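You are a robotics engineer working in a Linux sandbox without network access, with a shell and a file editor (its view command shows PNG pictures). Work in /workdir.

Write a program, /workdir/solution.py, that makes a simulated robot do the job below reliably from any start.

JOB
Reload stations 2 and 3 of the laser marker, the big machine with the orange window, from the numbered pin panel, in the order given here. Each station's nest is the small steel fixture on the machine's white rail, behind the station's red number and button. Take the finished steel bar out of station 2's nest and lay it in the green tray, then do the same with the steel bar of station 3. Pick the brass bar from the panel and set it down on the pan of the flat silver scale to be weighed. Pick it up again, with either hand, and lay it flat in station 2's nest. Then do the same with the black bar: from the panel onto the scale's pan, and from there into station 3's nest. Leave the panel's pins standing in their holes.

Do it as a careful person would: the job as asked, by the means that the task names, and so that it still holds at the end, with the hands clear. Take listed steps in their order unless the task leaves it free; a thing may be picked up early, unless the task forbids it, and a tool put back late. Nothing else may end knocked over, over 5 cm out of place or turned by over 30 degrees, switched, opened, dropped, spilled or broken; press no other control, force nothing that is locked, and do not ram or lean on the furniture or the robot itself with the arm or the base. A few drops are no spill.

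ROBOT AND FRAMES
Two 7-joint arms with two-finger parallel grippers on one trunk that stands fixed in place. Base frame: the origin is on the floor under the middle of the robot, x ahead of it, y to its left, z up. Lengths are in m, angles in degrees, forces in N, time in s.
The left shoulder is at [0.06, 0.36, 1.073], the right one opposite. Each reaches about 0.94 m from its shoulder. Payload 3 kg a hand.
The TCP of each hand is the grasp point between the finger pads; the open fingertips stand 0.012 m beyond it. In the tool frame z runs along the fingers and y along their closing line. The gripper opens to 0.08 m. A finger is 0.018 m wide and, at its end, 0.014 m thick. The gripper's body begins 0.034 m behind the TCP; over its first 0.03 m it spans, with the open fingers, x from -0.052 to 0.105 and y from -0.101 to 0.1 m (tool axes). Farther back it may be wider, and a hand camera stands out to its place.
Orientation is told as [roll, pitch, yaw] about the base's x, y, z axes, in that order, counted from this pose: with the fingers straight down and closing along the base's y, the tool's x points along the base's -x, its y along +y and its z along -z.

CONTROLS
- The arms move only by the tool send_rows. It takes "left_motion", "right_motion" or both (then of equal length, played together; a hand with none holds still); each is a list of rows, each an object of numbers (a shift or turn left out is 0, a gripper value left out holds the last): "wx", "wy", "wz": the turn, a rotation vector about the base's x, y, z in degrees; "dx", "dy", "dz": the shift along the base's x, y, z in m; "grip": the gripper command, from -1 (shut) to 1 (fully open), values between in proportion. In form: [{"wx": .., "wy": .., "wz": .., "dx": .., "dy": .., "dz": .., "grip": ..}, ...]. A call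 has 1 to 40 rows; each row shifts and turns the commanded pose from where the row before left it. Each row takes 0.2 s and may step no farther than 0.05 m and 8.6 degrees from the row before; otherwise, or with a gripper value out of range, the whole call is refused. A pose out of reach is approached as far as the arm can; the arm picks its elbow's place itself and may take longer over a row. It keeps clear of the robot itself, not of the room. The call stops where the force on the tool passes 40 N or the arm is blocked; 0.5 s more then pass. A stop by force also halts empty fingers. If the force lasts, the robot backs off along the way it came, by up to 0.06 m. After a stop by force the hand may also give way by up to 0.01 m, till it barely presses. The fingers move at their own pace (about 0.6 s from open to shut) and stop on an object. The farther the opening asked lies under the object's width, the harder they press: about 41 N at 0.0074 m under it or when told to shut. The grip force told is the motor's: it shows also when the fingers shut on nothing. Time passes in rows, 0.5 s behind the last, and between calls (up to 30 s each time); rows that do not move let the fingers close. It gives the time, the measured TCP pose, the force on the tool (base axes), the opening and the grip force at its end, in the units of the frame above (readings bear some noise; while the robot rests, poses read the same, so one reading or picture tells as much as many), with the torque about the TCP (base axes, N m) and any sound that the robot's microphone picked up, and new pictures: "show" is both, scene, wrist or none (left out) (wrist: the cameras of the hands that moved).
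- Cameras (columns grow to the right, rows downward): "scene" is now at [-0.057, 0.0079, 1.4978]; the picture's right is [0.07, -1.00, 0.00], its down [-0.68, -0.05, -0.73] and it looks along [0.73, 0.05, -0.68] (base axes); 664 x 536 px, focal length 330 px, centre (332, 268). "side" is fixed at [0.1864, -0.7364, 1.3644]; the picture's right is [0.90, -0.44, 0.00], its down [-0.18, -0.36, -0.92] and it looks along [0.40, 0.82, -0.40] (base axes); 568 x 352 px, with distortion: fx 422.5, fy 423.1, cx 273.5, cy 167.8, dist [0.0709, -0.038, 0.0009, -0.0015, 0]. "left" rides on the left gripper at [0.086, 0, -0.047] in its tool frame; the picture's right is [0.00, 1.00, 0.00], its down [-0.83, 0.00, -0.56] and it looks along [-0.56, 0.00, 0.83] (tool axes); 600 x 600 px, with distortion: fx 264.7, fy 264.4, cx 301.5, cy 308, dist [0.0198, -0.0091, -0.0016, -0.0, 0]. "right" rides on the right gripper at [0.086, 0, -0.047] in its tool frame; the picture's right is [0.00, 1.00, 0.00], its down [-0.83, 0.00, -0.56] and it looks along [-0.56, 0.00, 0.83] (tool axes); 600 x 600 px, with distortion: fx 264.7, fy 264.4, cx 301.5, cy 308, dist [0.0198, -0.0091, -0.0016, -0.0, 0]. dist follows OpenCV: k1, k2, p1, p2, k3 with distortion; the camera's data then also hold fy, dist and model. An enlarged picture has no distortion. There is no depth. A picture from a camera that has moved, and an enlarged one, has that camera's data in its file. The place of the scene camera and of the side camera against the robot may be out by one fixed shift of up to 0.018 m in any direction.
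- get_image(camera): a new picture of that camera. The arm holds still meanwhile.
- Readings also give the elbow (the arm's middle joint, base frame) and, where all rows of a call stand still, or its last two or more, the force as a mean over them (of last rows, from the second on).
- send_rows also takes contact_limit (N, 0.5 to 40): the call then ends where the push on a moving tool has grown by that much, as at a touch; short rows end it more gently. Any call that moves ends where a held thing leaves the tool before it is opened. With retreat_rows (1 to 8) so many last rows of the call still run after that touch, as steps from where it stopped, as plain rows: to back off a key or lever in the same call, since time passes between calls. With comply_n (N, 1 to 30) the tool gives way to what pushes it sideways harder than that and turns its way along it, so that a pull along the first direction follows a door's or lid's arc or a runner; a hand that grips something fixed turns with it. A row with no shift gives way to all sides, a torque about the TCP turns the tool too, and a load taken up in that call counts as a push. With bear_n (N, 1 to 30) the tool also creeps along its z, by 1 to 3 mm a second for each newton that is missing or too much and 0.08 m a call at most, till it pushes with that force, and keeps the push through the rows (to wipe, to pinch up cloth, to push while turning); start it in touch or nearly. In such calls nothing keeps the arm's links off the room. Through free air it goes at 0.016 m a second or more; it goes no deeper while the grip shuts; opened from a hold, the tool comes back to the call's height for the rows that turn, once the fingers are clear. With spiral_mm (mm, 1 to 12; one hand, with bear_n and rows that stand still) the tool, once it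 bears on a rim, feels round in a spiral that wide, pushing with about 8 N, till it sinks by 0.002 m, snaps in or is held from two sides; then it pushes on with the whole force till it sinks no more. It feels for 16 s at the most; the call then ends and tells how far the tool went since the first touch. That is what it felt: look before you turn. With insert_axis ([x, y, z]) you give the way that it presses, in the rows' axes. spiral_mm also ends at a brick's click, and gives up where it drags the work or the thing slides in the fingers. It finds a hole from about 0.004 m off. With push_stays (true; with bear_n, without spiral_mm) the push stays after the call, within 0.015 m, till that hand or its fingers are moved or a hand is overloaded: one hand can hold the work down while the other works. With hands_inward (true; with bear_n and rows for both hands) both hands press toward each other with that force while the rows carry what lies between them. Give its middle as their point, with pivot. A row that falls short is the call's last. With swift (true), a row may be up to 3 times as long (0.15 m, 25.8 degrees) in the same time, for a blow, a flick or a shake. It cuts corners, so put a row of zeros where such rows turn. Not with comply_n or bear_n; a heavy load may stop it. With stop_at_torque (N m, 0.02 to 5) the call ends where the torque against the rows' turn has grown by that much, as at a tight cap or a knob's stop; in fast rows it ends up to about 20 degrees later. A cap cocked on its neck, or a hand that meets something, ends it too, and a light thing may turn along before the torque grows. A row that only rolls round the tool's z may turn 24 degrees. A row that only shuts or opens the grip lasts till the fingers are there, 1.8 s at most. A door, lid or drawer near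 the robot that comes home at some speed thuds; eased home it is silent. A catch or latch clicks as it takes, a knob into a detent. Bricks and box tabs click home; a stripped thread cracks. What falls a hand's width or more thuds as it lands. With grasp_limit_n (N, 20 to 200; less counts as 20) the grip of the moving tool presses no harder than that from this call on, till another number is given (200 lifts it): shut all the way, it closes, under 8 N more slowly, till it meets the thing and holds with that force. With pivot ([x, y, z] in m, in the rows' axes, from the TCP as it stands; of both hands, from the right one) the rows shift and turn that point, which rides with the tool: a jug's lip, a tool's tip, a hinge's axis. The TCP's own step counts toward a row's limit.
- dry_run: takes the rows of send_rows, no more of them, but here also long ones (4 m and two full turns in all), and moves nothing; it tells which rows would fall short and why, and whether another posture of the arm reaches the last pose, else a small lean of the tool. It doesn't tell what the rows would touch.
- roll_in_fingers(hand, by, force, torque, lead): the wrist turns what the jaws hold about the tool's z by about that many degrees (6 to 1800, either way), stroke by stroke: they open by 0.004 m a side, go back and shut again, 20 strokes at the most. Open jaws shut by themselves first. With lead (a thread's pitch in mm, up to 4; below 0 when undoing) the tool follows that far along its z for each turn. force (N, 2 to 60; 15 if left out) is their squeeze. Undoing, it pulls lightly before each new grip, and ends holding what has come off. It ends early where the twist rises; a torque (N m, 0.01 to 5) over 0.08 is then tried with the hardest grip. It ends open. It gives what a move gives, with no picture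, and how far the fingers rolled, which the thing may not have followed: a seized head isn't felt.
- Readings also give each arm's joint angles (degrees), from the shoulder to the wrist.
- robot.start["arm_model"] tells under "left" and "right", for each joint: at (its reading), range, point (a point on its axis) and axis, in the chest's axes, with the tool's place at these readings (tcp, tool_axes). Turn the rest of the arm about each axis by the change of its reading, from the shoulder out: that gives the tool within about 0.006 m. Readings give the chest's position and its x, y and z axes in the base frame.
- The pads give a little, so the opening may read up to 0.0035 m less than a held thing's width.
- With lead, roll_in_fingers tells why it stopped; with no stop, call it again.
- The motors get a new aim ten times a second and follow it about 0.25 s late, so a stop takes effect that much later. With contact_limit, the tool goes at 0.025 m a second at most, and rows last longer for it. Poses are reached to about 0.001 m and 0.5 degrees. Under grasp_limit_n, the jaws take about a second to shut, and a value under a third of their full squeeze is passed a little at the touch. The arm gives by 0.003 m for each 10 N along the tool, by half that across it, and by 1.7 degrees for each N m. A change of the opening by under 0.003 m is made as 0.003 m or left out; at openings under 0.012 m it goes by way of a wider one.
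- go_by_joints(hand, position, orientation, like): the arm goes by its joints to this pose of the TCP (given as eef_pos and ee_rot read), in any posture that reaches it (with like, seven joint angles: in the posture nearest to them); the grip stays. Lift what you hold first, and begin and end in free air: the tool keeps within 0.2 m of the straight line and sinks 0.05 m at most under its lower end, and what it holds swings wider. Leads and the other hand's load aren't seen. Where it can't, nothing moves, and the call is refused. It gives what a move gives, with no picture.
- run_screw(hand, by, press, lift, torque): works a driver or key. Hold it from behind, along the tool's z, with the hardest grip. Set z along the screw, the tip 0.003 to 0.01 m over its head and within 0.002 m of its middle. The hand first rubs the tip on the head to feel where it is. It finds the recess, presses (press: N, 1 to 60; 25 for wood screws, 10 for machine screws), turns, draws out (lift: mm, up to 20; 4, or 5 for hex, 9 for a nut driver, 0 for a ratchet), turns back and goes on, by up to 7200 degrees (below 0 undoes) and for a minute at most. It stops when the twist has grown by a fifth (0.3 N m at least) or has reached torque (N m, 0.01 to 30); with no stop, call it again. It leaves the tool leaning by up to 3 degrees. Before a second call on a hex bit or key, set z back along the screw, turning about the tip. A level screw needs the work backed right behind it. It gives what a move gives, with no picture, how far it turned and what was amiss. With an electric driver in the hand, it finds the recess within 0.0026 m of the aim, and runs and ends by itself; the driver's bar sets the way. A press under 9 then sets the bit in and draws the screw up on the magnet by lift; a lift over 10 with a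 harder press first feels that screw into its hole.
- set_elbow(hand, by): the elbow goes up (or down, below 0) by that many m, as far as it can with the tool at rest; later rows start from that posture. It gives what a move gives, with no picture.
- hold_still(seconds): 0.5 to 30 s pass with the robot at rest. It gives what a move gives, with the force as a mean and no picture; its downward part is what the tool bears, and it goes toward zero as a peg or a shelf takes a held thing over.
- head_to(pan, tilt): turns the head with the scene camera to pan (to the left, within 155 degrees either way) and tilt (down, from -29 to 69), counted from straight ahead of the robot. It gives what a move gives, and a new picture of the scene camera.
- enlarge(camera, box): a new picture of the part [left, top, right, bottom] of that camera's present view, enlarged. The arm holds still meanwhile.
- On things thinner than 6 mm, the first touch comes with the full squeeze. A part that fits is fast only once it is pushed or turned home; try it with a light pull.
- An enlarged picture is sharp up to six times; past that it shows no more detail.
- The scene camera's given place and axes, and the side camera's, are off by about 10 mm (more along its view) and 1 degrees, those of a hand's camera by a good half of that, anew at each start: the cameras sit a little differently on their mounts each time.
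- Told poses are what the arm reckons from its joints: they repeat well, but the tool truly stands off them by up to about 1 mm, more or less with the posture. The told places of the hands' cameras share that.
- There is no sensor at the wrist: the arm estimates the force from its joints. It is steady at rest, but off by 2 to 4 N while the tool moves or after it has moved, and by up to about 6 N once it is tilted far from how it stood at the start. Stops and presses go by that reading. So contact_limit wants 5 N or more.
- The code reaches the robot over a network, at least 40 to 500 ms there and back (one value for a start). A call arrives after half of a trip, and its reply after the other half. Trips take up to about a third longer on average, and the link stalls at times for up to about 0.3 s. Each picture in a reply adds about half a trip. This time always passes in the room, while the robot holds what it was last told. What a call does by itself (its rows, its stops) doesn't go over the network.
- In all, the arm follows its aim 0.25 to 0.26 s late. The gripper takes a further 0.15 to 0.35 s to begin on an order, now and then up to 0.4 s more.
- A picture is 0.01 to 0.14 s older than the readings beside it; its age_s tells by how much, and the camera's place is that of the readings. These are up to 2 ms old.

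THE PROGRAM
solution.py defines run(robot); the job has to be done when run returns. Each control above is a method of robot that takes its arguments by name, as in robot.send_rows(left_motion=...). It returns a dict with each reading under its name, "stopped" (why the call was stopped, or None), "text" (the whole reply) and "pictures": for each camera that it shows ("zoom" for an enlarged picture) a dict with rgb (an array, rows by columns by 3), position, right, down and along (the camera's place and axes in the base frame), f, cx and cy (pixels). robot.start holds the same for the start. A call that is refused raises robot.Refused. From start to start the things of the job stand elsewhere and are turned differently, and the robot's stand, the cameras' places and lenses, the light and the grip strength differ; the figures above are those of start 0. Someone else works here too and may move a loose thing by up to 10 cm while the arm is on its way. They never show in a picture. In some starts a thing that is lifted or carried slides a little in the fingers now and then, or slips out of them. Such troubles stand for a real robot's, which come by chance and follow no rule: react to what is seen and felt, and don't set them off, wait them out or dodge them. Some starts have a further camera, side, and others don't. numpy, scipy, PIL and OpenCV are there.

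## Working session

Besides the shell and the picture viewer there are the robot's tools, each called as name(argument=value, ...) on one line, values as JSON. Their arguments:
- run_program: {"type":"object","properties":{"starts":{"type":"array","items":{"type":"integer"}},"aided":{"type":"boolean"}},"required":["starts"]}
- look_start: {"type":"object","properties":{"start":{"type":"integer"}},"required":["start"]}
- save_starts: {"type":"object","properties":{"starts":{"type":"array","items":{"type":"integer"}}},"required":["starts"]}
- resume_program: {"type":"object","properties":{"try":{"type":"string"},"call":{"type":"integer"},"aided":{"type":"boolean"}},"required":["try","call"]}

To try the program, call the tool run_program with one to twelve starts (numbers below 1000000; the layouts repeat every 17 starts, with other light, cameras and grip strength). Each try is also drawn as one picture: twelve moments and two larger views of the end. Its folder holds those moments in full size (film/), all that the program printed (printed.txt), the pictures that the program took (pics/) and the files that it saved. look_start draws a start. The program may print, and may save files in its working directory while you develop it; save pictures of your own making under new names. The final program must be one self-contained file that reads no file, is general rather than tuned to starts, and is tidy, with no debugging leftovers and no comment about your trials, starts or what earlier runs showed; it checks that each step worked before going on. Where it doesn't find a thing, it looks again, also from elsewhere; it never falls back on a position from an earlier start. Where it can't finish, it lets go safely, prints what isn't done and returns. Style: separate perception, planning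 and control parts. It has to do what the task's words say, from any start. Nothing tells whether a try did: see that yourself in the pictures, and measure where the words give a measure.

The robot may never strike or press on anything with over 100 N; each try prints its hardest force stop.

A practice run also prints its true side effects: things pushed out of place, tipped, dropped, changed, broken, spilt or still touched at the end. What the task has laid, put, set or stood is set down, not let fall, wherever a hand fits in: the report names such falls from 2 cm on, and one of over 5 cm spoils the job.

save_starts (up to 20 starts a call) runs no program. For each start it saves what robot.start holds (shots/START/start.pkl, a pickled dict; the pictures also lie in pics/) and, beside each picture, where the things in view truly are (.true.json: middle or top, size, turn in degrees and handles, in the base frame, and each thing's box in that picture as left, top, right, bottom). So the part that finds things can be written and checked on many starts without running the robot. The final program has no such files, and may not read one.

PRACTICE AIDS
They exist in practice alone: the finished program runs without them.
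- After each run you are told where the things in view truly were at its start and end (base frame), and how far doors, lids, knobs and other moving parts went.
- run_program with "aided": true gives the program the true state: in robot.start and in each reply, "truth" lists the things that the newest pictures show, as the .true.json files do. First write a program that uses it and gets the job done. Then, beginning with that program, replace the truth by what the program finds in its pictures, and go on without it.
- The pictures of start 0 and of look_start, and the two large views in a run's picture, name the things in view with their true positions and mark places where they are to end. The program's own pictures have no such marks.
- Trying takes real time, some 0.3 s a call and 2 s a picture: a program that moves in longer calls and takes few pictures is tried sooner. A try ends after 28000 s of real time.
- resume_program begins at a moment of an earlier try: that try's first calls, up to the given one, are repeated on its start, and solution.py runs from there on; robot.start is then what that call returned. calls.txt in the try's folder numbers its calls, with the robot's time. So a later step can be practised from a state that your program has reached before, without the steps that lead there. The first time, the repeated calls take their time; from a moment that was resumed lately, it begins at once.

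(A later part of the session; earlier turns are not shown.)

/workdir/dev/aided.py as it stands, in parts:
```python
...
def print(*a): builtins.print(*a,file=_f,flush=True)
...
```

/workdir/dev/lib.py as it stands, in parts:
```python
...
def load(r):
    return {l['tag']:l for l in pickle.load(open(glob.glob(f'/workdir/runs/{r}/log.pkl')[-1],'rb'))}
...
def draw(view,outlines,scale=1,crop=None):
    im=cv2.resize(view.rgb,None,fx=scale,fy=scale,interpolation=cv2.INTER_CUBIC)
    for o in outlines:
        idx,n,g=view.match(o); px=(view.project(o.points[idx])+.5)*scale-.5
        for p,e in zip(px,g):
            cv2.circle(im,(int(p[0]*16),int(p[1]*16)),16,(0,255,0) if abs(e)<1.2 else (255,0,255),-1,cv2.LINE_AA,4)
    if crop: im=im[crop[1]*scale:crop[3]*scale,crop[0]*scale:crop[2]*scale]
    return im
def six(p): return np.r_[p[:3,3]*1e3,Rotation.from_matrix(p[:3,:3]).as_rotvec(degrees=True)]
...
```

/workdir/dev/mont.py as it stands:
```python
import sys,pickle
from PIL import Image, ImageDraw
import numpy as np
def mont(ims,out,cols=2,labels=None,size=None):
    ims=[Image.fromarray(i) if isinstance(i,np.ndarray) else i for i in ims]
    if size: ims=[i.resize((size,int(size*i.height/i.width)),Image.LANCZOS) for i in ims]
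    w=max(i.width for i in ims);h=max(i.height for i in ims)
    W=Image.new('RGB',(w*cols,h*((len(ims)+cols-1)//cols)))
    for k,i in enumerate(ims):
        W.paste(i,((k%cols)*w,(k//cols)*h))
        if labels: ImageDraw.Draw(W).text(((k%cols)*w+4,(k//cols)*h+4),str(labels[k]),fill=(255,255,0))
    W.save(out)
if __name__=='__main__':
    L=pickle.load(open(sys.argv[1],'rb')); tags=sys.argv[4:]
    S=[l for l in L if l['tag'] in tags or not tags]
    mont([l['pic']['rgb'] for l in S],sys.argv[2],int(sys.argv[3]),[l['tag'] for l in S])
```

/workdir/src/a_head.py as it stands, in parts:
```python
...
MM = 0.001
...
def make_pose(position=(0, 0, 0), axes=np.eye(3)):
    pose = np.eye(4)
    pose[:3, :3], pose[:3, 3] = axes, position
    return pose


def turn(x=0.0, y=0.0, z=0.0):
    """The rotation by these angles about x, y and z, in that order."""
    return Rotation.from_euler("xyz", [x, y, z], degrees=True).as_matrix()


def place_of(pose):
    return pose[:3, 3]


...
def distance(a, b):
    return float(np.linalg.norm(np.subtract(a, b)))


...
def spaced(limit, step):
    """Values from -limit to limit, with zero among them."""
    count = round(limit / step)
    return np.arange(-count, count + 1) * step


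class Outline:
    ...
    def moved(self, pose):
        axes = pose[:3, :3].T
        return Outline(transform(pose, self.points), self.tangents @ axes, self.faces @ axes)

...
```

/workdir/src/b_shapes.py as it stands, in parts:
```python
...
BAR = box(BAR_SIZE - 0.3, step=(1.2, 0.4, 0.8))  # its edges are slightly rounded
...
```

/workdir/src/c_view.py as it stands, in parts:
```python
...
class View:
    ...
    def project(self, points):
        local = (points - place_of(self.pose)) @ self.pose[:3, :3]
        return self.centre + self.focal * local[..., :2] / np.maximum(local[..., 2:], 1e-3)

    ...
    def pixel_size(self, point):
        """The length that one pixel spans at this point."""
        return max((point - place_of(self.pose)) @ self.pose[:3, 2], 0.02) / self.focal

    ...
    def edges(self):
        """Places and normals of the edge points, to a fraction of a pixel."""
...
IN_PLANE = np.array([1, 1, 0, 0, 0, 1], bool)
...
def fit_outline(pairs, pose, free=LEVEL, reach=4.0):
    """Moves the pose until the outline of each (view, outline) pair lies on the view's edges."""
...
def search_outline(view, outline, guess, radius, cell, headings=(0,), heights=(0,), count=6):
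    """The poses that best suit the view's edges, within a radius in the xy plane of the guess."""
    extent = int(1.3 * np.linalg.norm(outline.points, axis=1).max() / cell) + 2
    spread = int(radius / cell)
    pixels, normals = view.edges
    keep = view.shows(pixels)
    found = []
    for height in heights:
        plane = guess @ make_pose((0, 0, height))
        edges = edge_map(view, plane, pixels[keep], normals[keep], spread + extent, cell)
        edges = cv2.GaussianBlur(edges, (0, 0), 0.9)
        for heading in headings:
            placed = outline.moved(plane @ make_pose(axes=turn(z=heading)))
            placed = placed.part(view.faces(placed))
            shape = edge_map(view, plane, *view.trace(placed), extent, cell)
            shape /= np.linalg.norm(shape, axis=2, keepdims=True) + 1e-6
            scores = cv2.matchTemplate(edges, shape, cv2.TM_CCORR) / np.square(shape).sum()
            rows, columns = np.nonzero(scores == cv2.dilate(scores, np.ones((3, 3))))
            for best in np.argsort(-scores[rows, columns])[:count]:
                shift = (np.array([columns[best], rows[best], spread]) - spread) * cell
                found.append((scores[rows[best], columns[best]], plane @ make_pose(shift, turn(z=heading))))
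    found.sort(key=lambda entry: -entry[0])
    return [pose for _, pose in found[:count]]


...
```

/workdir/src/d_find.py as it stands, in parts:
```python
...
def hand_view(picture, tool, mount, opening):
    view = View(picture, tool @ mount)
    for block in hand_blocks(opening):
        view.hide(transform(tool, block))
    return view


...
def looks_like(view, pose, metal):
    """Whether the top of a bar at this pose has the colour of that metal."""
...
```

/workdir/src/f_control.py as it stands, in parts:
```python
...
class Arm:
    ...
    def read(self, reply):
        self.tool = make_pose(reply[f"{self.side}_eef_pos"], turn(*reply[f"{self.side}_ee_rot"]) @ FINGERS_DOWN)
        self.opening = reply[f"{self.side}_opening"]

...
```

```bash
cd /workdir && cat src/g_job.py dev/recorder.py
```

```text
# ----------------------------------------------------------------------------
# The job
# ----------------------------------------------------------------------------

ATTEMPTS = 5


@dataclass
class Bar:
    metal: str
    pose: np.ndarray = None


class Job:
    """The steps of the job, and what is known of the work area."""

    def __init__(self, robot):
        self.robot = robot
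        self.arms = {side: Arm(robot, side) for side in ("left", "right")}
        self.left, self.right = self.arms.values()
        self.nests, self.slots, self.leans = {}, {}, {}
        self.tray = self.scale = None
        self.bars = []

    def steps(self):
        brass, black = Bar("brass"), Bar("black")
        return [
            ("find the stations, the panel, the tray and the scale", self.survey),
            ("lay the steel bar of station 2 in the tray", partial(self.unload, 2, 0.035)),
            ("lay the steel bar of station 3 in the tray", partial(self.unload, 3, -0.035)),
            ("weigh the brass bar", partial(self.weigh, brass)),
            ("lay the brass bar in station 2", partial(self.reload, brass, 2)),
            ("weigh the black bar", partial(self.weigh, black)),
            ("lay the black bar in station 3", partial(self.reload, black, 3)),
        ]

    @property
    def heading(self):
        """The hands work along the rail, pointing away from the robot."""
        return nearest_heading(self.nests[2], 0)

    def safe_height(self, arm):
        highest = self.slots[1] if arm is self.left else self.nests[2]
        return place_of(highest)[2] + CARRY_HEIGHT

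    # Looking

    def survey(self):
        for arm in self.arms.values():
            arm.calibrate()
        discs = []
        for side, position, heading in SURVEY:
            arm = self.arms[side]
            arm.move(hand_pose(position, heading, -15))
            view = arm.look()
            discs += self.read_discs(arm, view)
            self.nests, stations_read = find_row(discs, RAIL)
            self.slots, _ = find_row(discs, PANEL)
            if discs:
                level = np.median([disc.place(RAIL)[2] for disc in discs]) - 0.03
                if self.tray is None:
                    self.tray = find_tray(view, level, 0.08)
                if self.scale is None:
                    self.scale = find_scale(view, make_pose(view.at_height(view.centre, level)), 0.3, 0.08)
            if side == "left":
                arm.rest()
            found = self.slots and self.tray is not None and self.scale is not None
            if found and {2, 3} <= stations_read:
                break
            arm.rest()
        if not (found and self.nests):
            raise Trouble("the rail, the panel, the tray or the scale is not in sight")

    @staticmethod
    def read_discs(arm, view):
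        discs = []
        for spot in find_red_spots(view):
            point = place_of(view.pose) + 0.3 * view.ray(spot)
            close = arm.look(point)
            discs.append(read_disc(close, close.project(point)))
        return [disc for disc in discs if disc]

    def seek(self, arm, tool, find, name):
        """Looks from this pose of the hand, and then from others, until find gives something."""
        for outlook in outlooks(tool):
            if arm.can_reach(outlook):
                arm.travel(outlook, self.safe_height(arm))
                found = find()
                if found is not None:
                    return found
        raise Trouble(f"{name} is not in sight")

    def look_at_nest(self, station, radius):
        guess = self.nests[station]
        return find_nest(self.right.look(place_of(guess), 0.085 + 2 * radius), guess, radius)

    def locate_nest(self, station):
        """Chooses the least lean with which the hand reaches a nest, and finds the nest from there."""
        arm, nest = self.right, self.nests[station]
        beyond = nest @ make_pose((0.03, -0.01, 0))
        self.leans[station] = next((lean for lean in LEANS if arm.can_reach(
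            over(beyond, LOOK_HEIGHT, self.heading, lean))), LEANS[-1])
        self.nests[station] = self.seek(
            arm, over(nest, LOOK_HEIGHT, self.heading, self.leans[station]),
            partial(self.look_at_nest, station, 0.018), f"the nest of station {station}")

    def locate_tray(self, arm, tool):
        level = place_of(self.tray)[2]
        tray = self.seek(arm, tool, lambda: find_tray(arm.look(), level, 0.012), "the tray")
        self.tray = make_pose(place_of(tray), turn(z=nearest_heading(tray, heading_of(self.tray))))

    def locate_scale(self, arm, tool):
        self.scale = self.seek(arm, tool, lambda: find_scale(arm.look(), self.scale, 0.13, 0.015, 40), "the scale")

    def other_places(self, bar):
        return [place_of(other.pose) for other in self.bars if other is not bar]

    def locate_bar(self, arm, bar, lean, radius=0.13):
        def find():
            return find_bar(arm.look(), bar.metal, bar.pose, radius, others=self.other_places(bar))

        tool = over(bar.pose, LOOK_HEIGHT, self.heading, lean)
        bar.pose = self.seek(arm, tool, find, f"the {bar.metal} bar").pose

    def look_closely(self, arm, bar, radius, leeway):
        """Whether the bar is seen near its pose, which is then brought up to date."""
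        view = arm.look(place_of(bar.pose), 0.08 + 2 * radius)
        fit = find_bar(view, bar.metal, bar.pose, radius, leeway, swing=9)
        if fit:
            bar.pose = fit.pose
        return bool(fit)

    def look_at_load(self, arm):
        expected = arm.tool @ arm.load
        held = find_held_bar(arm.look(place_of(expected), 0.065), expected)
        if held is not None:
            arm.load = inverse(arm.tool) @ held

    # Picking up

    def close_on(self, arm, bar):
        arm.open_to(0)
        if not 0.009 < arm.opening < 0.015:
            arm.open_to(FINGER_GAP)
            return False
        arm.load = inverse(arm.tool) @ bar.pose
        return True

    def pick_from_nest(self, bar, station):
        """The fingers reach into the nest's gap, and so get a deep hold."""
        arm, lean = self.right, self.leans[station]
        tool = over(self.nests[station], HOVER_HEIGHT + 0.012, self.heading, lean)
        nest = self.nests[station] = self.seek(
            arm, tool, partial(self.look_at_nest, station, 0.003), f"the nest of station {station}")
        bar.pose = nest
        if not self.look_closely(arm, bar, 0.002, 0):
            bar.pose = nest
        grasp = over(nest, 0.003, self.heading, lean)
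        arm.come_down(grasp, (0.030, 0.020))
        arm.touch(0.020)
        return place_of(arm.tool)[2] < place_of(grasp)[2] + 0.004 and self.close_on(arm, bar)

    def pick_from_flat(self, arm, bar, lean):
        """The fingertips feel their way down to the surface, to hold the bar by its whole height."""
        self.locate_bar(arm, bar, lean)
        arm.move(over(bar.pose, HOVER_HEIGHT, self.heading, lean), step=0.02)
        if not self.look_closely(arm, bar, 0.008, 0.004):
            return False
        grasp = over(bar.pose, 0, self.heading, lean)
        surface = place_of(bar.pose)[2] - BAR_SIZE[2] * MM / 2
        arm.come_down(shifted(grasp, (surface - tip_height(grasp)) * UP), (0.016, 0.009))
        if not arm.touch(0.016) or tip_height(arm.tool) > surface + 0.004:
            return False
        bar.pose = shifted(bar.pose, (tip_height(arm.tool) - surface) * UP)
        if not self.close_on(arm, bar):
            return False
        self.look_at_load(arm)
        return True

    # Setting down

    def set_down(self, arm, bar, target):
        """Lowers the bar until it or the fingertips touch, lets go and looks where it lies."""
        tool = target @ inverse(arm.load)
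        clearance = place_of(target)[2] - BAR_SIZE[2] * MM / 2 - tip_height(tool)
        arm.move(shifted(tool, (max(clearance, 0) + 0.012) * UP), step=0.02)
        if not arm.touch(0.026):
            raise Blocked("there is nothing under the bar to set it on")
        bar.pose = arm.tool @ arm.load
        bar.pose[2, 3] = min(bar.pose[2, 3], tip_height(arm.tool) + BAR_SIZE[2] * MM / 2)
        arm.open_to(FINGER_GAP)
        arm.rise_to(place_of(bar.pose)[2] + HOVER_HEIGHT + 0.01)
        return self.look_closely(arm, bar, 0.008, 0.004)

    def carried_to(self, arm, spot, height):
        """The hand's pose with the held bar level over a spot."""
        bar = make_pose(place_of(spot), turn(z=nearest_heading(spot, heading_of(arm.tool @ arm.load))))
        tool = bar @ inverse(arm.load)
        return bar, shifted(tool, (height - place_of(tool)[2]) * UP)

    def put_in_tray(self, arm, bar, offset):
        self.locate_tray(arm, self.carried_to(arm, lying_on(self.tray, y=offset), self.safe_height(arm))[1])
        target, tool = self.carried_to(arm, lying_on(self.tray, y=offset), self.safe_height(arm))
        arm.move(tool)
        return self.set_down(arm, bar, target)

    def put_on_scale(self, arm, bar):
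        self.locate_scale(arm, self.carried_to(arm, lying_on(self.scale), self.safe_height(arm))[1])
        target, tool = self.carried_to(arm, lying_on(self.scale), self.safe_height(arm))
        arm.move(tool)
        return self.set_down(arm, bar, target)

    def put_in_nest(self, bar, station):
        arm = self.right
        for attempt in range(ATTEMPTS):
            nest = self.nests[station]
            _, tool = self.carried_to(arm, nest @ make_pose((0.02, 0, 0)), place_of(nest)[2] + 0.036)
            nest = self.nests[station] = self.seek(
                arm, tool, partial(self.look_at_nest, station, 0.003), f"the nest of station {station}")
            self.look_at_load(arm)
            tool = self.carried_to(arm, nest, 0)[0] @ inverse(arm.load)
            arm.come_down(tool, (0.022, 0.014, 0.008))
            if arm.touch(0.014) and place_of(arm.tool)[2] < place_of(tool)[2] + 0.002:
                break
        else:
            raise Trouble(f"the bar doesn't go down into the nest of station {station}")
        arm.open_to(FINGER_GAP)
        arm.rise_to(place_of(nest)[2] + HOVER_HEIGHT + 0.012)
        again = self.look_at_nest(station, 0.003)
        bar.pose = nest if again is None else again
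        nest = bar.pose
        return self.look_closely(arm, bar, 0.002, 0) and is_seated(bar.pose, nest)

    # The steps

    def unload(self, station, offset):
        self.locate_nest(station)
        bar = Bar("steel", self.nests[station])
        self.bars.append(bar)
        for attempt in range(ATTEMPTS):
            if self.pick_from_nest(bar, station) and self.put_in_tray(self.right, bar, offset):
                return
        raise Trouble("x")

    def weigh(self, bar):
        self.right.rest()
        bar.pose = self.slots[4]
        self.locate_bar(self.left, bar, 0, 0.2)
        self.bars.append(bar)
        for attempt in range(ATTEMPTS):
            if self.pick_from_flat(self.left, bar, 0) and self.put_on_scale(self.left, bar):
                self.left.rest()
                self.robot.hold_still(seconds=2)
                return
        raise Trouble("x")

    def reload(self, bar, station):
        for attempt in range(ATTEMPTS):
            if self.pick_from_flat(self.right, bar, self.leans[station]) and self.put_in_nest(bar, station):
                return
        raise Trouble("x")

    def finish(self):
        for arm in self.arms.values():
            arm.rest()


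def run(robot):
    job = Job(robot)
    steps = job.steps()
    try:
        while steps:
            steps[0][1]()
            steps.pop(0)
    except (Trouble, robot.Refused) as trouble:
        print(f"Stopped: {trouble}. Not done: " + "; ".join(name for name, _ in steps) + ".")
    job.finish()


# ---- development recorder ----
import pickle, time, traceback, builtins
np.set_printoptions(precision=1,suppress=True,linewidth=200)
_f=open('trace.txt','w'); LOG=[]; S=dict(clock=0,depth=0,truth=[],calls=0,job=None)
def log(*a): builtins.print('%6.1f %3d'%(S['clock'],S['calls']),' '*S['depth'],*a,file=_f,flush=True)
def _fmt(x):
    if isinstance(x,np.ndarray) and x.shape==(4,4): return '(%.1f %.1f %.1f h%.1f)'%(*(x[:3,3]*1e3),heading_of(x))
    if isinstance(x,Fit): return '%s s%.2f n%d'%(_fmt(x.pose),x.support,x.seen)
    if isinstance(x,Bar): return x.metal+_fmt(x.pose)
    if isinstance(x,Arm): return x.side
    if isinstance(x,(int,float,str,bool,np.bool_,type(None))): return str(round(x,4) if isinstance(x,float) else x)
    return ''
def _vs(pose,names):
    c=[t for t in S['truth'] if any(n in t['name'] for n in names) and 'button' not in t['name'] and 'marked' not in t['name'] and t['name']!='parts scale']
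    if not c or pose is None: return ''
    pos=lambda t:np.array(t.get('centre',t.get('top')))+([0,0,.003] if 'nest' in t['name'] else 0)
    t=min(c,key=lambda t:distance(pos(t),pose[:3,3]))
    return 'ERR %s %.1f tilt %s'%((pose[:3,3]-pos(t))@turn(z=45)*1e3,(heading_of(pose)-t['yaw']+90+90)%180-90,t.get('tilt'))
class Rec:
    def __init__(s,r): s.r=r; s.start=r.start; s.Refused=r.Refused
    def __getattr__(s,n):
        def f(**k):
            o=getattr(s.r,n)(**k); S['calls']+=1; S['clock']=o.get('clock',S['clock'])
            if o.get('truth'): S['truth']=o['truth']
            if o.get('stopped') and 'as was asked' not in o['stopped']: log('STOP',o['stopped'][:80])
            for l in o['text'].split('\n'):
                if 'heard' in l: log('HEARD',l[:80])
            return o
        return f
def _wrap(owner,name,after=None,enter=False):
    fn=owner[name] if isinstance(owner,dict) else getattr(owner,name,None)
    if fn is None: return
    def g(*a,**k):
        args=' '.join(_fmt(x) for x in a).strip()
        if enter: log('>',name,args); S['depth']+=1
        try: r=fn(*a,**k)
        except Exception as e:
            if enter: S['depth']-=1
            log('!',name,repr(e)); raise
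        if enter: S['depth']-=1
        log('<' if enter else '-',name,'' if enter or after else args,'=',_fmt(r),after(r,*a) if after else ''); return r
    if isinstance(owner,dict): owner[name]=g
    else: setattr(owner,name,g)
_G=globals(); _p=lambda r:r.pose if isinstance(r,Fit) else r
_wrap(_G,'find_nest',lambda r,*a:'#%d '%(len(LOG)-1)+_vs(r,['nest']))
_wrap(_G,'find_tray',lambda r,*a:'#%d '%(len(LOG)-1)+_vs(r,['done tray']))
_wrap(_G,'find_scale',lambda r,*a:'#%d '%(len(LOG)-1)+_vs(r,['scale pan']))
_wrap(_G,'find_bar',lambda r,*a:'#%d '%(len(LOG)-1)+_vs(_p(r),[' bar']))
_wrap(_G,'find_held_bar',lambda r,v,e:'#%d '%(len(LOG)-1)+_vs(r,[' bar'])+('' if r is None else ' shift %s'%((r-e)[:3,3]@turn(z=45)*1e3)))
_wrap(Arm,'touch',lambda r,a,d:'%s tips %.1f'%(_fmt(a.tool),tip_height(a.tool)*1e3))
_wrap(Arm,'come_down',lambda r,a,p,h:'miss %s %.2f goal %s'%(((a.tool-p)[:3,3]-h[-1]*UP)@turn(z=45)*1e3,angle_between(a.tool,p),_fmt(p)))
_wrap(Job,'close_on',lambda r,j,a,b:'open %.4f'%a.opening)
_wrap(Job,'locate_nest',lambda r,j,s:'lean %s'%j.leans)
for n in [n for n in vars(Job) if n.split('_')[0] in('survey','unload','weigh','reload','pick','put','finish','recover','tip','search','transfer')]: _wrap(Job,n,enter=True)
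_look=Arm.look
def look(s,*a,**k):
    v=_look(s,*a,**k)
    LOG.append(dict(png=cv2.imencode('.png',v.rgb,[cv2.IMWRITE_PNG_COMPRESSION,1])[1],f=v.focal,c=v.centre+.5,tool=s.tool,mount=s.mount,open=s.opening,load=s.load,side=s.side,truth=S['truth'],clock=S['clock'])); return v
Arm.look=look
_run=run
def run(robot):
    try: _run(Rec(robot))
    except Exception: log(traceback.format_exc()); builtins.print('CRASH')
    finally: pickle.dump(LOG,open('views.pkl','wb'))
```

```bash
cd /workdir && cat runs/010_start3/trace.txt; ls runs/010_start3; cat dev/lib.py
```

```text
   0.0   0  > survey 
   8.7  20   - find_tray  = (358.8 122.0 878.4 h45.3) #8 ERR [-0.1  1.6 -0.6] 0.3 tilt None
   8.7  20   - find_scale  = (538.9 190.9 895.6 h44.8) #8 ERR [0.5 0.7 1.6] 89.8 tilt None
  22.6  37  < survey  = None 
  22.6  37  > unload 2 0.035
  28.2  45   - find_nest  = (858.6 -160.7 921.4 h45.0) #23 ERR [-0.  -0.9  0.4] 0.0 tilt None
  28.2  45   - locate_nest  = None lean {2: 16}
  28.2  45   > pick_from_nest steel(858.6 -160.7 921.4 h45.0) 2
  29.7  48    - find_nest  = (858.5 -160.6 921.1 h45.0) #24 ERR [-0.1 -0.8  0.1] -0.0 tilt None
  29.7  49    - find_bar  = (858.7 -160.6 921.1 h44.6) s0.82 n226 #25 ERR [ 0.  -0.9  0.1] -0.4 tilt 0
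  32.5  51    - come_down  = None miss [ 0.1  0.7 -0.4] 0.40 goal (858.5 -160.6 924.1 h-135.0)
  37.3  52    - touch  = False (858.7 -160.1 923.3 h-135.1) tips 909.3
  38.5  53    - close_on  = True open 0.0124
  38.5  53   < pick_from_nest  = True 
  38.5  53   > put_in_tray right steel(858.7 -160.6 921.1 h44.6) 0.035
  43.9  57    - find_tray  = (361.1 121.9 879.3 h45.1) #26 ERR [ 1.4 -0.1  0.3] 0.1 tilt None
  50.2  60    - touch  = True (337.2 147.4 894.0 h-134.5) tips 880.0
  52.4  63    - find_bar  = (337.8 146.6 882.2 h50.0) s0.77 n291 #27 ERR [0.2 0.6 0.2] -0.0 tilt 0
  52.4  63   < put_in_tray  = True 
  52.4  63  < unload  = None 
  52.4  63  > unload 3 -0.035
  58.1  68   - find_nest  = (681.5 -337.4 921.2 h45.1) #28 ERR [ 0.1 -0.6  0.2] 0.1 tilt None
  58.1  68   - locate_nest  = None lean {2: 16, 3: 0}
  58.1  68   > pick_from_nest steel(681.5 -337.4 921.2 h45.1) 3
  59.6  71    - find_nest  = (682.0 -337.6 921.5 h45.0) #29 ERR [ 0.3 -1.1  0.5] -0.0 tilt None
  59.6  72    - find_bar  = (682.0 -337.4 921.5 h45.0) s0.85 n226 #30 ERR [ 0.4 -1.   0.5] -0.0 tilt 0
  62.5  74    - come_down  = None miss [-0.2 -0.1 -0.5] 0.24 goal (682.0 -337.6 924.5 h-135.0)
  67.2  75    - touch  = False (682.3 -338.0 923.5 h-135.1) tips 911.5
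  68.4  76    - close_on  = True open 0.0122
  68.4  76   < pick_from_nest  = True 
  68.4  76   > put_in_tray right steel(682.0 -337.4 921.5 h45.0) -0.035
  73.5  80    - find_tray  = (361.7 121.1 879.1 h45.1) #31 ERR [1.3 0.3 0.1] 0.1 tilt None
  79.8  83    - touch  = True (387.3 94.6 891.8 h-134.8) tips 879.7
  81.7  86    - find_bar  = (387.0 94.5 882.5 h45.0) s0.88 n226 #32 ERR [0.3 0.3 0.5] -0.0 tilt 0
  81.7  86   < put_in_tray  = True 
  81.7  86  < unload  = None 
  81.7  86  > weigh brassNone
  90.0  91   - find_bar  = (721.6 388.1 966.2 h45.3) s0.76 n226 #33 ERR [-0.2  0.4  1.2] 0.3 tilt 0
  90.0  91   > pick_from_flat left brass(721.6 388.1 966.2 h45.3) 0
  91.7  94    - find_bar  = (721.5 387.4 966.2 h44.9) s0.92 n226 #34 ERR [-0.8 -0.   1.2] -0.1 tilt 0
  93.9  96    - find_bar  = (722.0 388.1 964.9 h45.1) s0.91 n226 #35 ERR [ 0.1  0.  -0.1] 0.1 tilt 0
  96.2  98    - come_down  = None miss [-0.5  0.1 -0.7] 0.34 goal (722.0 388.1 973.9 h-134.9)
  99.5  99    - touch  = True (721.3 387.9 974.9 h-135.1) tips 962.9
 100.6 100    - close_on  = True open 0.0121
 100.6 101    - find_held_bar  = (721.7 388.1 965.0 h44.9) #36 ERR [-0.9 -0.4 -1. ] -0.1 tilt 0 shift [-0.3  0.3 -0.9]
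 100.6 101   < pick_from_flat  = True 
 100.6 101   > put_on_scale left brass(722.0 388.1 965.9 h45.1)
 104.3 105    - find_scale  = (538.3 188.1 893.6 h44.9) #37 ERR [-1.8 -0.8 -0.4] 89.9 tilt None
 110.8 108    - touch  = True (538.7 188.3 906.7 h-135.1) tips 894.7
 112.9 111    - find_bar  = (539.5 188.6 896.6 h45.0) s0.98 n226 #38 ERR [-0.6  0.1 -0.4] -0.0 tilt 1
 112.9 111   < put_on_scale  = True 
 120.3 114  < weigh  = None 
 120.3 114  > reload brass(539.5 188.6 896.6 h45.0) 2
 120.3 114   > pick_from_flat right brass(539.5 188.6 896.6 h45.0) 16
 124.1 117    - find_bar  = (541.2 189.1 896.6 h45.2) s0.79 n226 #39 ERR [ 0.9 -0.7 -0.4] 0.2 tilt 1
 126.4 119    - find_bar  = (539.9 188.9 897.7 h45.0) s0.87 n226 #40 ERR [-0.2  0.   0.7] 0.0 tilt 1
 128.7 121    - come_down  = None miss [ 0.2 -0.7  0.1] 0.23 goal (539.9 188.9 908.7 h-135.0)
 132.3 122    - touch  = True (540.2 188.8 909.4 h-135.0) tips 895.4
 133.5 123    - close_on  = True open 0.0121
 133.5 124    - find_held_bar  = (540.7 189.1 897.5 h45.0) #41 ERR [1.3 0.3 0.5] -0.0 tilt 1 shift [ 0.8 -0.4 -0.9]
 133.5 124   < pick_from_flat  = True 
 133.5 124   > put_in_nest brass(539.9 188.9 898.4 h45.0) 2
 139.5 129    - find_nest  = (858.3 -160.4 921.6 h45.0) #42 ERR [-0.1 -0.5  0.6] 0.0 tilt None
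 139.5 130    - find_held_bar  = (872.9 -146.5 945.2 h45.1) #43 ERR [ 1.  -0.3  0.2] 0.1 tilt 0 shift [ 0.1 -0.  -0. ]
 143.2 133    - come_down  = None miss [-0.2  0.4  0.6] 0.60 goal (857.8 -161.1 934.0 h-134.9)
 146.9 134    - touch  = True (857.7 -161.1 933.6 h-134.9) tips 919.5
 148.8 137    - find_nest  = (858.6 -160.6 921.3 h45.0) #44 ERR [-0.  -0.8  0.3] 0.0 tilt None
 148.8 138    - find_bar  = (857.9 -161.0 921.3 h45.0) s0.80 n226 #45 ERR [ 0.6 -0.6  0.3] 0.0 tilt 0
 148.8 138   < put_in_nest  = True 
 148.8 138  < reload  = None 
 148.8 138  > weigh blackNone
 156.5 143   - find_bar  = (670.6 437.5 966.2 h45.0) s0.86 n291 #46 ERR [-2.1 -0.1  1.2] 0.0 tilt 0
 156.5 143   > pick_from_flat left black(670.6 437.5 966.2 h45.0) 0
 158.6 146    - find_bar  = (671.2 437.9 966.2 h44.9) s0.89 n226 #47 ERR [-1.3 -0.2  1.2] -0.1 tilt 0
 160.7 148    - find_bar  = (671.6 438.4 965.0 h45.0) s0.97 n226 #48 ERR [-0.7 -0.2  0. ] -0.0 tilt 0
 163.1 150    - come_down  = None miss [0.1 0.2 0.6] 0.14 goal (671.6 438.4 974.0 h-135.0)
 166.6 151    - touch  = True (671.5 438.5 974.9 h-135.0) tips 962.9
 167.9 152    - close_on  = True open 0.0119
 167.9 153    - find_held_bar  = (671.9 438.9 964.7 h45.0) #49 ERR [-0.1  0.  -0.3] -0.0 tilt 0 shift [ 0.5  0.2 -1.2]
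 167.9 153   < pick_from_flat  = True 
 167.9 153   > put_on_scale left black(671.6 438.4 965.9 h45.0)
 171.6 157    - find_scale  = (539.7 188.3 893.3 h45.5) #50 ERR [ 0.  -1.  -0.7] -89.5 tilt None
 178.1 160    - touch  = True (539.9 187.4 906.9 h-134.5) tips 894.9
 180.2 163    - find_bar  = (540.4 186.8 896.9 h45.6) s0.90 n226 #51 ERR [-0.5  0.3 -0.1] -0.4 tilt 1
 180.2 163   < put_on_scale  = True 
 187.5 166  < weigh  = None 
 187.5 166  > reload black(540.4 186.8 896.9 h45.6) 3
 187.5 166   > pick_from_flat right black(540.4 186.8 896.9 h45.6) 0
 191.4 169    - find_bar  = None #52 
 193.2 172    - find_bar  = None #53 
 195.2 175    - find_bar  = None #54 
 197.3 178    - find_bar  = (372.7 184.0 896.9 h-45.0) s0.69 n291 #55 ERR [51.5  2.3 14.9] 85.0 tilt 0
 201.1 180    - find_bar  = None #56 
 201.1 180   < pick_from_flat  = False 
 201.1 180   > pick_from_flat right black(372.7 184.0 896.9 h-45.0) 0
 203.2 184    - find_bar  = (334.0 153.6 896.9 h-130.1) s0.82 n291 #57 ERR [ 2.5  8.3 14.9] -0.1 tilt 0
 207.1 186    - find_bar  = None #58 
 207.1 186   < pick_from_flat  = False 
 207.1 186   > pick_from_flat right black(334.0 153.6 896.9 h-130.1) 0
 209.3 190    - find_bar  = None #59 
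 211.1 193    - find_bar  = None #60 
 212.9 196    - find_bar  = None #61 
 215.0 199    - find_bar  = None #62 
 217.1 202    - find_bar  = (314.4 91.4 896.9 h-40.9) s0.61 n252 #63 ERR [-55.3 -21.9  14.9] 89.1 tilt 0
 220.9 204    - find_bar  = None #64 
 220.9 204   < pick_from_flat  = False 
 220.9 204   > pick_from_flat right black(314.4 91.4 896.9 h-40.9) 0
 223.2 208    - find_bar  = (281.6 128.0 896.9 h-46.5) s0.55 n291 #65 ERR [-52.6  27.2  14.9] 83.5 tilt 0
 228.9 210    - find_bar  = None #66 
 228.9 210   < pick_from_flat  = False 
 228.9 210   > pick_from_flat right black(281.6 128.0 896.9 h-46.5) 0
 231.2 214    - find_bar  = (348.4 58.8 896.9 h-45.0) s0.63 n142 #67 ERR [-52.2   2.4  14.9] 90.0 tilt 0
 233.8 216    - find_bar  = None #68 
 233.8 216   < pick_from_flat  = False 
 233.8 216  ! reload Trouble('x')
 233.8 216  > finish 
 241.3 219  < finish  = None 
calls.txt
film
film.png
pics
printed.txt
solution.py
trace.txt
views.pkl
import glob,pickle,sys
import numpy as np, cv2
from PIL import Image
for _f in sorted(glob.glob('/workdir/src/[a-y]_*.py')): exec(compile(open(_f).read(),_f,'exec'))
from mont import mont
np.set_printoptions(precision=2,suppress=True,linewidth=170)
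U=np.array([1,1,0])/2**.5; V=np.array([-1,1,0])/2**.5; M=np.stack([U,V,UP],1)
def load(r):
    return {l['tag']:l for l in pickle.load(open(glob.glob(f'/workdir/runs/{r}/log.pkl')[-1],'rb'))}
def tool_of(l): return make_pose(l['p'],l['R'])
def draw(view,outlines,scale=1,crop=None):
    im=cv2.resize(view.rgb,None,fx=scale,fy=scale,interpolation=cv2.INTER_CUBIC)
    for o in outlines:
        idx,n,g=view.match(o); px=(view.project(o.points[idx])+.5)*scale-.5
        for p,e in zip(px,g):
            cv2.circle(im,(int(p[0]*16),int(p[1]*16)),16,(0,255,0) if abs(e)<1.2 else (255,0,255),-1,cv2.LINE_AA,4)
    if crop: im=im[crop[1]*scale:crop[3]*scale,crop[0]*scale:crop[2]*scale]
    return im
def six(p): return np.r_[p[:3,3]*1e3,Rotation.from_matrix(p[:3,:3]).as_rotvec(degrees=True)]
import os
def mounts(r):
    """calibrated mounts of a logged run (cached per start number)"""
    n=r.split('start')[1]; f=f'/workdir/dev/mount_{n}.pkl'
    if os.path.exists(f): return pickle.load(open(f,'rb'))
    out={}
    g=glob.glob(f'/workdir/runs/009_start{n}'); L=load(f'009_start{n}' if g else f'007_start{n}')
    for s in ('right','left'):
        ls=[L[f'{s}_g80'],L[f'{s}_g24']] if g else [L[f'{s}_f80'],L.get('s2_pick0_far' if s=='right' else 'braL_pick0_far',L[f'{s}_f80'])]
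        out[s]=find_camera_mount([(undist(l['pic']),l['open']) for l in ls],inverse(tool_of(ls[0]))@camera_pose(ls[0]['pic']))
    pickle.dump(out,open(f,'wb')); return out
def undist(pic):
    if 'dist' not in pic: return pic
    K=np.array([[pic['f'],0,pic['cx']-.5],[0,pic['fy'],pic['cy']-.5],[0,0,1]]); K2=K.copy(); K2[1,1]=K[0,0]
    return dict(pic,rgb=cv2.undistort(pic['rgb'],K,np.array(pic['dist'],float),None,K2))
def view_of(l,m,pic=None): return hand_view(undist(l['pic']),tool_of(l),m[l['side']],l['open'])
def rectify(view,pose,ra,rb,res):
    a,b=np.meshgrid(np.arange(ra[0],ra[1],res),np.arange(rb[0],rb[1],res))
    return sample(view.rgb,view.project(transform(pose,np.dstack([a,b,0*a])*MM)))
def true(l,name,near=None):
    c=[t for t in l['truth'] if t['name']==name]
    if not c: return None
    t=min(c,key=lambda t:0 if near is None else distance(t.get('centre',t.get('top')),near))
    return make_pose(t.get('centre',t.get('top')),turn(z=t['yaw']-90))
```

```bash
cd /workdir && cat >> dev/lib.py <<'EOF'

def views(r): return pickle.load(open(glob.glob(f'/workdir/runs/{r}/views.pkl')[-1],'rb'))
def vw(l):
    rgb=cv2.imdecode(l['png'],1)
    return hand_view(dict(rgb=rgb,f=l['f'],cx=l['c'][0],cy=l['c'][1]),l['tool'],l['mount'],l['open'])
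def sheet(ims,path='/workdir/pics/t.png',cols=3,size=None):
    if size: ims=[cv2.resize(i,(size,size),interpolation=cv2.INTER_AREA) for i in ims]
    while len(ims)%cols: ims=ims+[np.zeros_like(ims[0])]
    Image.fromarray(np.vstack([np.hstack(ims[i:i+cols]) for i in range(0,len(ims),cols)])).save(path)
EOF
cat > dev/sv.py <<'EOF'
import sys; from lib import *
L=views(sys.argv[1]); ims=[]
for n in map(int,sys.argv[2:]):
    im=vw(L[n]).rgb.copy(); cv2.putText(im,str(n),(5,25),0,0.9,(255,0,0),2); ims.append(im)
    print(n,[(t['name'],np.round(t.get('centre',t.get('top')),3),t['yaw'],t.get('tilt')) for t in L[n]['truth'] if ' bar' in t['name']])
sheet(ims,cols=min(3,len(ims)),size=600 if len(ims)<=3 else 480)
EOF
python3 dev/sv.py 010_start3 51 52 53 54 55 39
```

```text
51 [('steel bar', array([0.34, 0.15, 0.88]), 140.0, 0), ('steel bar', array([0.39, 0.09, 0.88]), 135.0, 0), ('brass bar', array([ 0.86, -0.16,  0.92]), 135.0, 0), ('black aluminium bar', array([0.54, 0.19, 0.9 ]), 136.0, 1)]
52 [('steel bar', array([0.34, 0.15, 0.88]), 140.0, 0), ('steel bar', array([0.39, 0.09, 0.88]), 135.0, 0), ('brass bar', array([ 0.86, -0.16,  0.92]), 135.0, 0), ('black aluminium bar', array([0.54, 0.19, 0.9 ]), 136.0, 1)]
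53 [('steel bar', array([0.34, 0.15, 0.88]), 140.0, 0), ('steel bar', array([0.39, 0.09, 0.88]), 135.0, 0), ('brass bar', array([ 0.86, -0.16,  0.92]), 135.0, 0), ('black aluminium bar', array([0.54, 0.19, 0.9 ]), 136.0, 1)]
54 [('steel bar', array([0.34, 0.15, 0.88]), 140.0, 0), ('steel bar', array([0.39, 0.09, 0.88]), 135.0, 0), ('brass bar', array([ 0.86, -0.16,  0.92]), 135.0, 0), ('black aluminium bar', array([0.54, 0.19, 0.9 ]), 136.0, 1)]
55 [('steel bar', array([0.34, 0.15, 0.88]), 140.0, 0), ('steel bar', array([0.39, 0.09, 0.88]), 135.0, 0), ('brass bar', array([ 0.86, -0.16,  0.92]), 135.0, 0), ('black aluminium bar', array([0.54, 0.19, 0.9 ]), 136.0, 1)]
39 [('steel bar', array([0.34, 0.15, 0.88]), 140.0, 0), ('steel bar', array([0.39, 0.09, 0.88]), 135.0, 0), ('brass bar', array([0.54, 0.19, 0.9 ]), 135.0, 1), ('black aluminium bar', array([0.67, 0.44, 0.96]), 135.0, 0)]
```

View /workdir/pics/t.png

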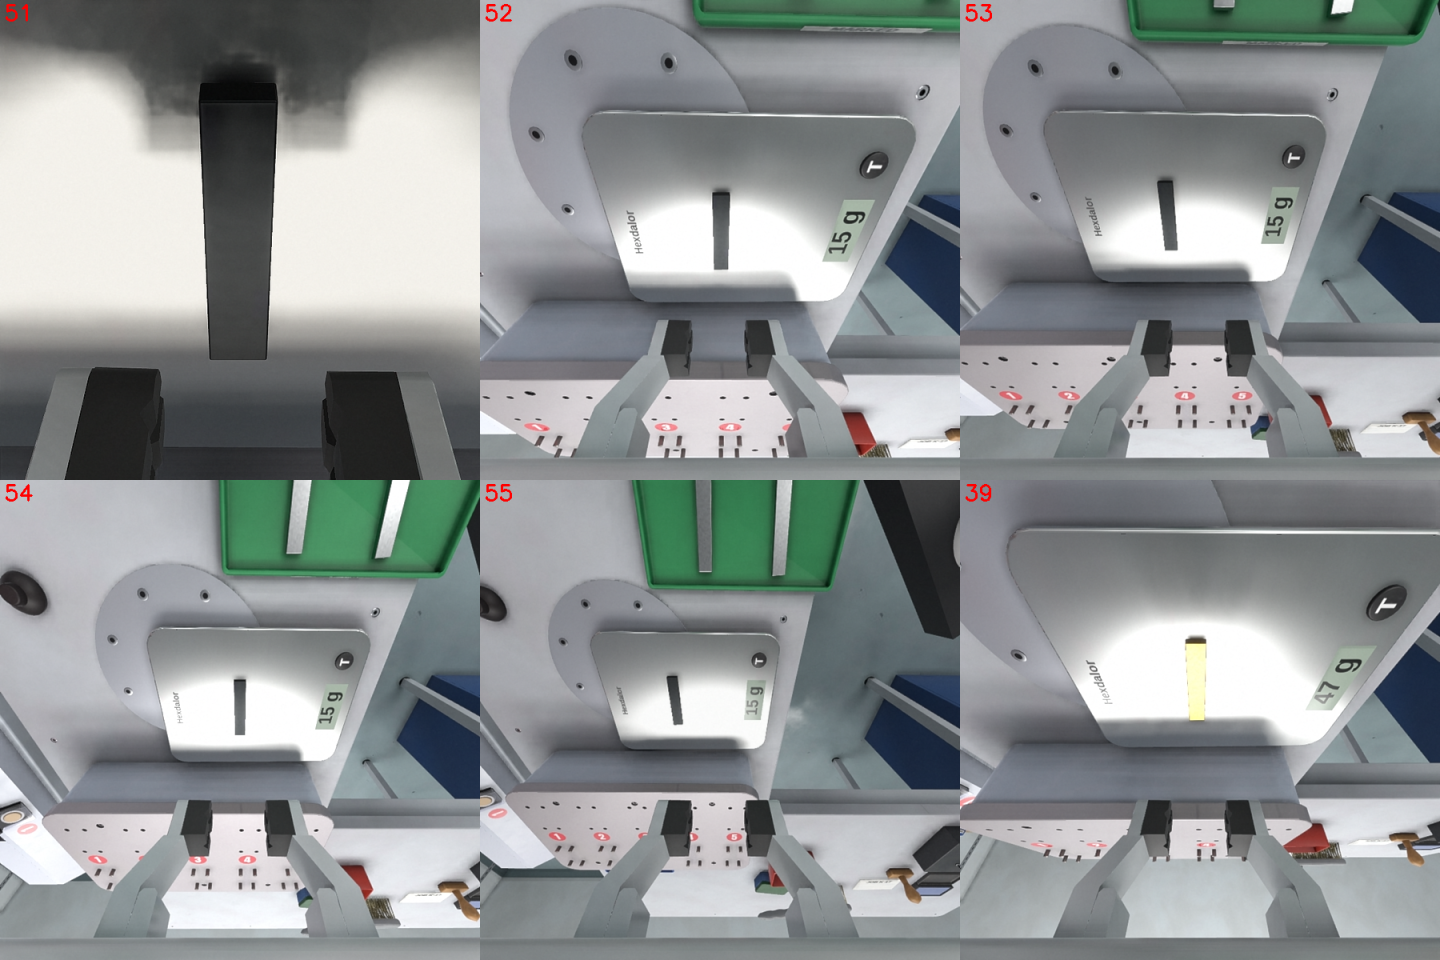

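```bash
cd /workdir && cat > dev/t6.py <<'EOF'
from lib import *
L=views('010_start3')
guess=make_pose((.5404,.1868,.8969),turn(z=45.6))
ims=[]
for n in (52,53,54):
    v=vw(L[n])
    f=fit_outline([(v,BAR)],guess,IN_PLANE); print(n,six(f.pose),f.support,f.seen,looks_like(v,f.pose,'black'))
    cell = max(0.8 * MM, 1.5 * v.pixel_size(place_of(guess)), .13 / 100)
    poses = search_outline(v, BAR, guess, .13, cell, spaced(90, 3), [0], 150)
    print(cell,[i for i,p in enumerate(poses) if distance(place_of(p),place_of(guess))<.005], len(v.edges[0]))
    im=draw(v,[BAR.moved(f.pose)],4); c=(v.project(place_of(guess))*4).astype(int); 
    e=(v.edges[0]+.5)*4-.5
    for p in e: cv2.circle(im,tuple(p.astype(int)),1,(255,0,0),-1)
    ims.append(im[c[1]-300:c[1]+300,c[0]-250:c[0]+250])
sheet(ims)
EOF
python3 dev/t6.py
```

```text
52 [541.49 187.81 896.9    0.     0.    45.72] 0.9656764673692698 226 True
0.0013 [57] 24080
53 [541.33 187.68 896.9    0.     0.    45.49] 0.9577785551281588 291 True
0.0013 [114] 23660
54 [541.46 187.88 896.9    0.     0.    45.64] 0.9466921387438676 226 True
0.0013648423225247708 [28] 24999
```

View /workdir/pics/t.png

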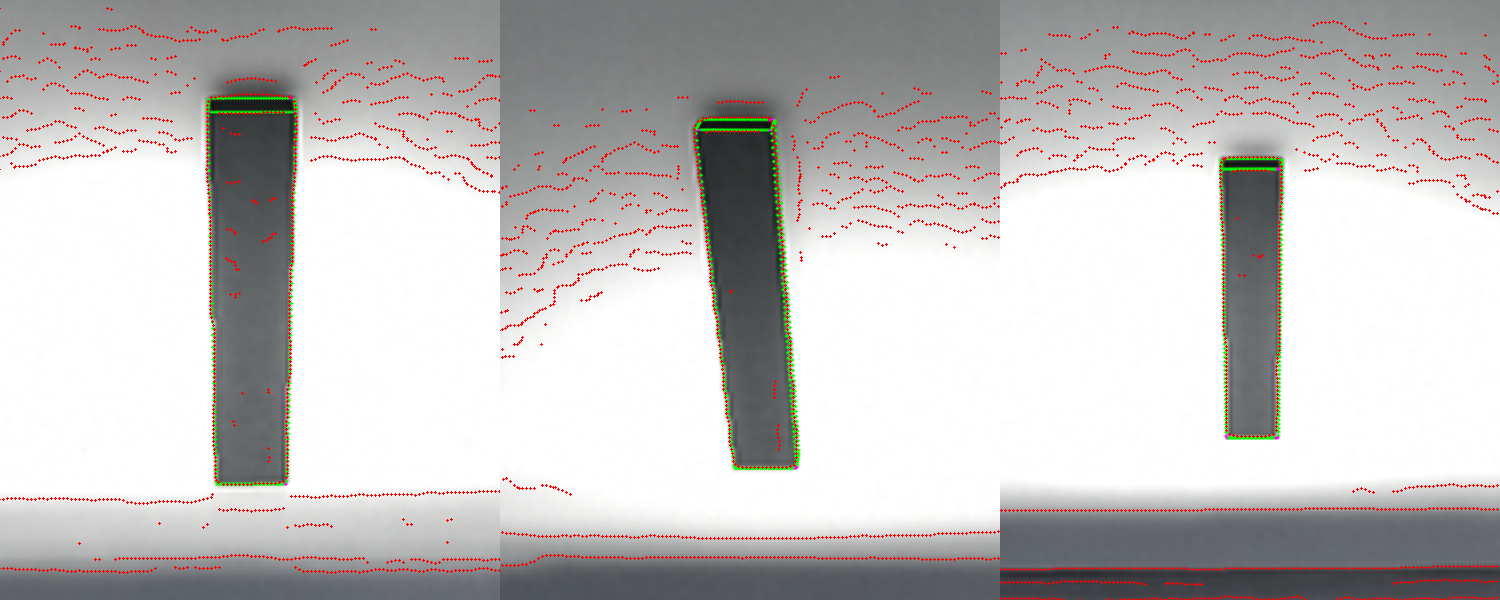

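```bash
cd /workdir && python3 - <<'EOF'
import re
p='src/c_view.py'; s=open(p).read()
s=s.replace("""        edges = cv2.GaussianBlur(edges, (0, 0), 0.9)
""","""        edges = cv2.GaussianBlur(edges, (0, 0), 0.9)
        edges /= np.maximum(np.linalg.norm(edges, axis=2, keepdims=True), 0.35)  # many edges count as one
""")
open(p,'w').write(s)
EOF
python3 dev/t6.py; cat dev/t4.py dev/t5.py; nproc; ls runs
```

```text
52 [541.49 187.81 896.9    0.     0.    45.72] 0.9656764673692698 226 True
0.0013 [0, 29, 33] 24080
53 [541.33 187.68 896.9    0.     0.    45.49] 0.9577785551281588 291 True
0.0013 [0, 15, 39] 23660
54 [541.46 187.88 896.9    0.     0.    45.64] 0.9466921387438676 226 True
0.0013648423225247708 [0, 14, 18] 24999
from lib import *
import lib,time
ws=well_seen; last=[None]
def spy(fit,o,a,b): last[0]=(round(fit.seen/len(o.points),2),round(fit.support,2)); return ws(fit,o,a,b)
lib.well_seen=spy
def err(T,p,sym=360):
    if p is None: return 'None'
    e=six(inverse(make_pose(place_of(T),turn(z=45)))@p); e[5]=(e[5]+sym/2)%sym-sym/2; return str(e[[0,1,2,5]].round(0))
for r in sorted(glob.glob('runs/009_*')):
    L=load(r[5:]); m=mounts(r); s=L['start_scene']; o=r[9:]
    for t in ('right_scan2','left_scan0'):
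        v=view_of(L[t],m); p=find_tray(v,.89,.06); o+=f" {err(true(s,'done tray'),p,180)} {last[0]}"
    print(o)
for r in sorted(glob.glob('runs/007_*')):
    L=load(r[5:]); m=mounts(r); s=L['start_scene']; o=r[9:]
    for t in ('s2_put0_far','s3_put0_far'):
        if t in L: v=view_of(L[t],m); p=find_tray(v,.882,.012); o+=f" {err(true(s,'done tray'),p,180)} {last[0]}"
    for t in ('braL_put0_far','blaL_put0_far'):
        if t in L: v=view_of(L[t],m); T=true(s,'parts scale pan'); p=find_scale(v,make_pose(place_of(T)+[.02,.01,.003],turn(z=50)),.12,.015,30); o+=f" S{err(T,p)} {last[0]}"
    print(o)
from lib import *
import time
R={}
for r in sorted(glob.glob('runs/007_*')):
    Ls=pickle.load(open(r+'/log.pkl','rb')); m=mounts(r)
    for l in Ls:
        t=l['tag']
        if t[:3] not in('bra','bla','s2_','s3_'): continue
        metal,name={'bra':('brass','brass bar'),'bla':('black','black aluminium bar')}.get(t[:3],('steel','steel bar'))
        k=t.split('_')[-1]; kind=t[:4]+('pick' if 'pick' in t else 'put')+k
        T=true(l,name,l['p'])
        if T is None or distance(place_of(T),l['p'])>.2: continue
        v=view_of(l,m); t0=time.time(); g=make_pose(place_of(T)+[.002,-.002,.001],turn(z=heading_of(T)+2))
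        if k=='far' and 'pick' in t and metal!='steel': f=find_bar(v,metal,shifted(g,[.03,.03,0]),.13)
        elif k in('hover','after') and l['open']>.02: f=find_bar(v,metal,g,.008,.003,6)
        else: continue
        e=np.full(5,np.nan) if f is None else np.r_[six(inverse(T)@f.pose)[[0,1,2]],(heading_of(f.pose)-heading_of(T)+90)%180-90,f.support]
        col=np.median(v.colours(transform(T,grid_points((0,0,3),60,5,5))),0)
        R.setdefault(kind,[]).append(np.r_[e,col[1],(min(col[:2])-col[2])/(col[1]+20),time.time()-t0])
        if f is None or abs(e[:3]).max()>3: print(r,t,e,col)
for k,a in R.items(): a=np.array(a); print(k.ljust(14),len(a),np.nanmin(a,0),np.nanmax(a,0))
2
002_start0
003_start0
004_start0
005_start0
005_start3
006_start0
006_start3
007_start1
007_start10
007_start13
007_start15
007_start16
007_start2
007_start4
007_start5
007_start7
007_start8
008_start0
008_start1
008_start15
008_start8
009_start0
009_start11
009_start12
009_start13
009_start14
009_start3
009_start6
009_start9
010_start3
010_start4
```

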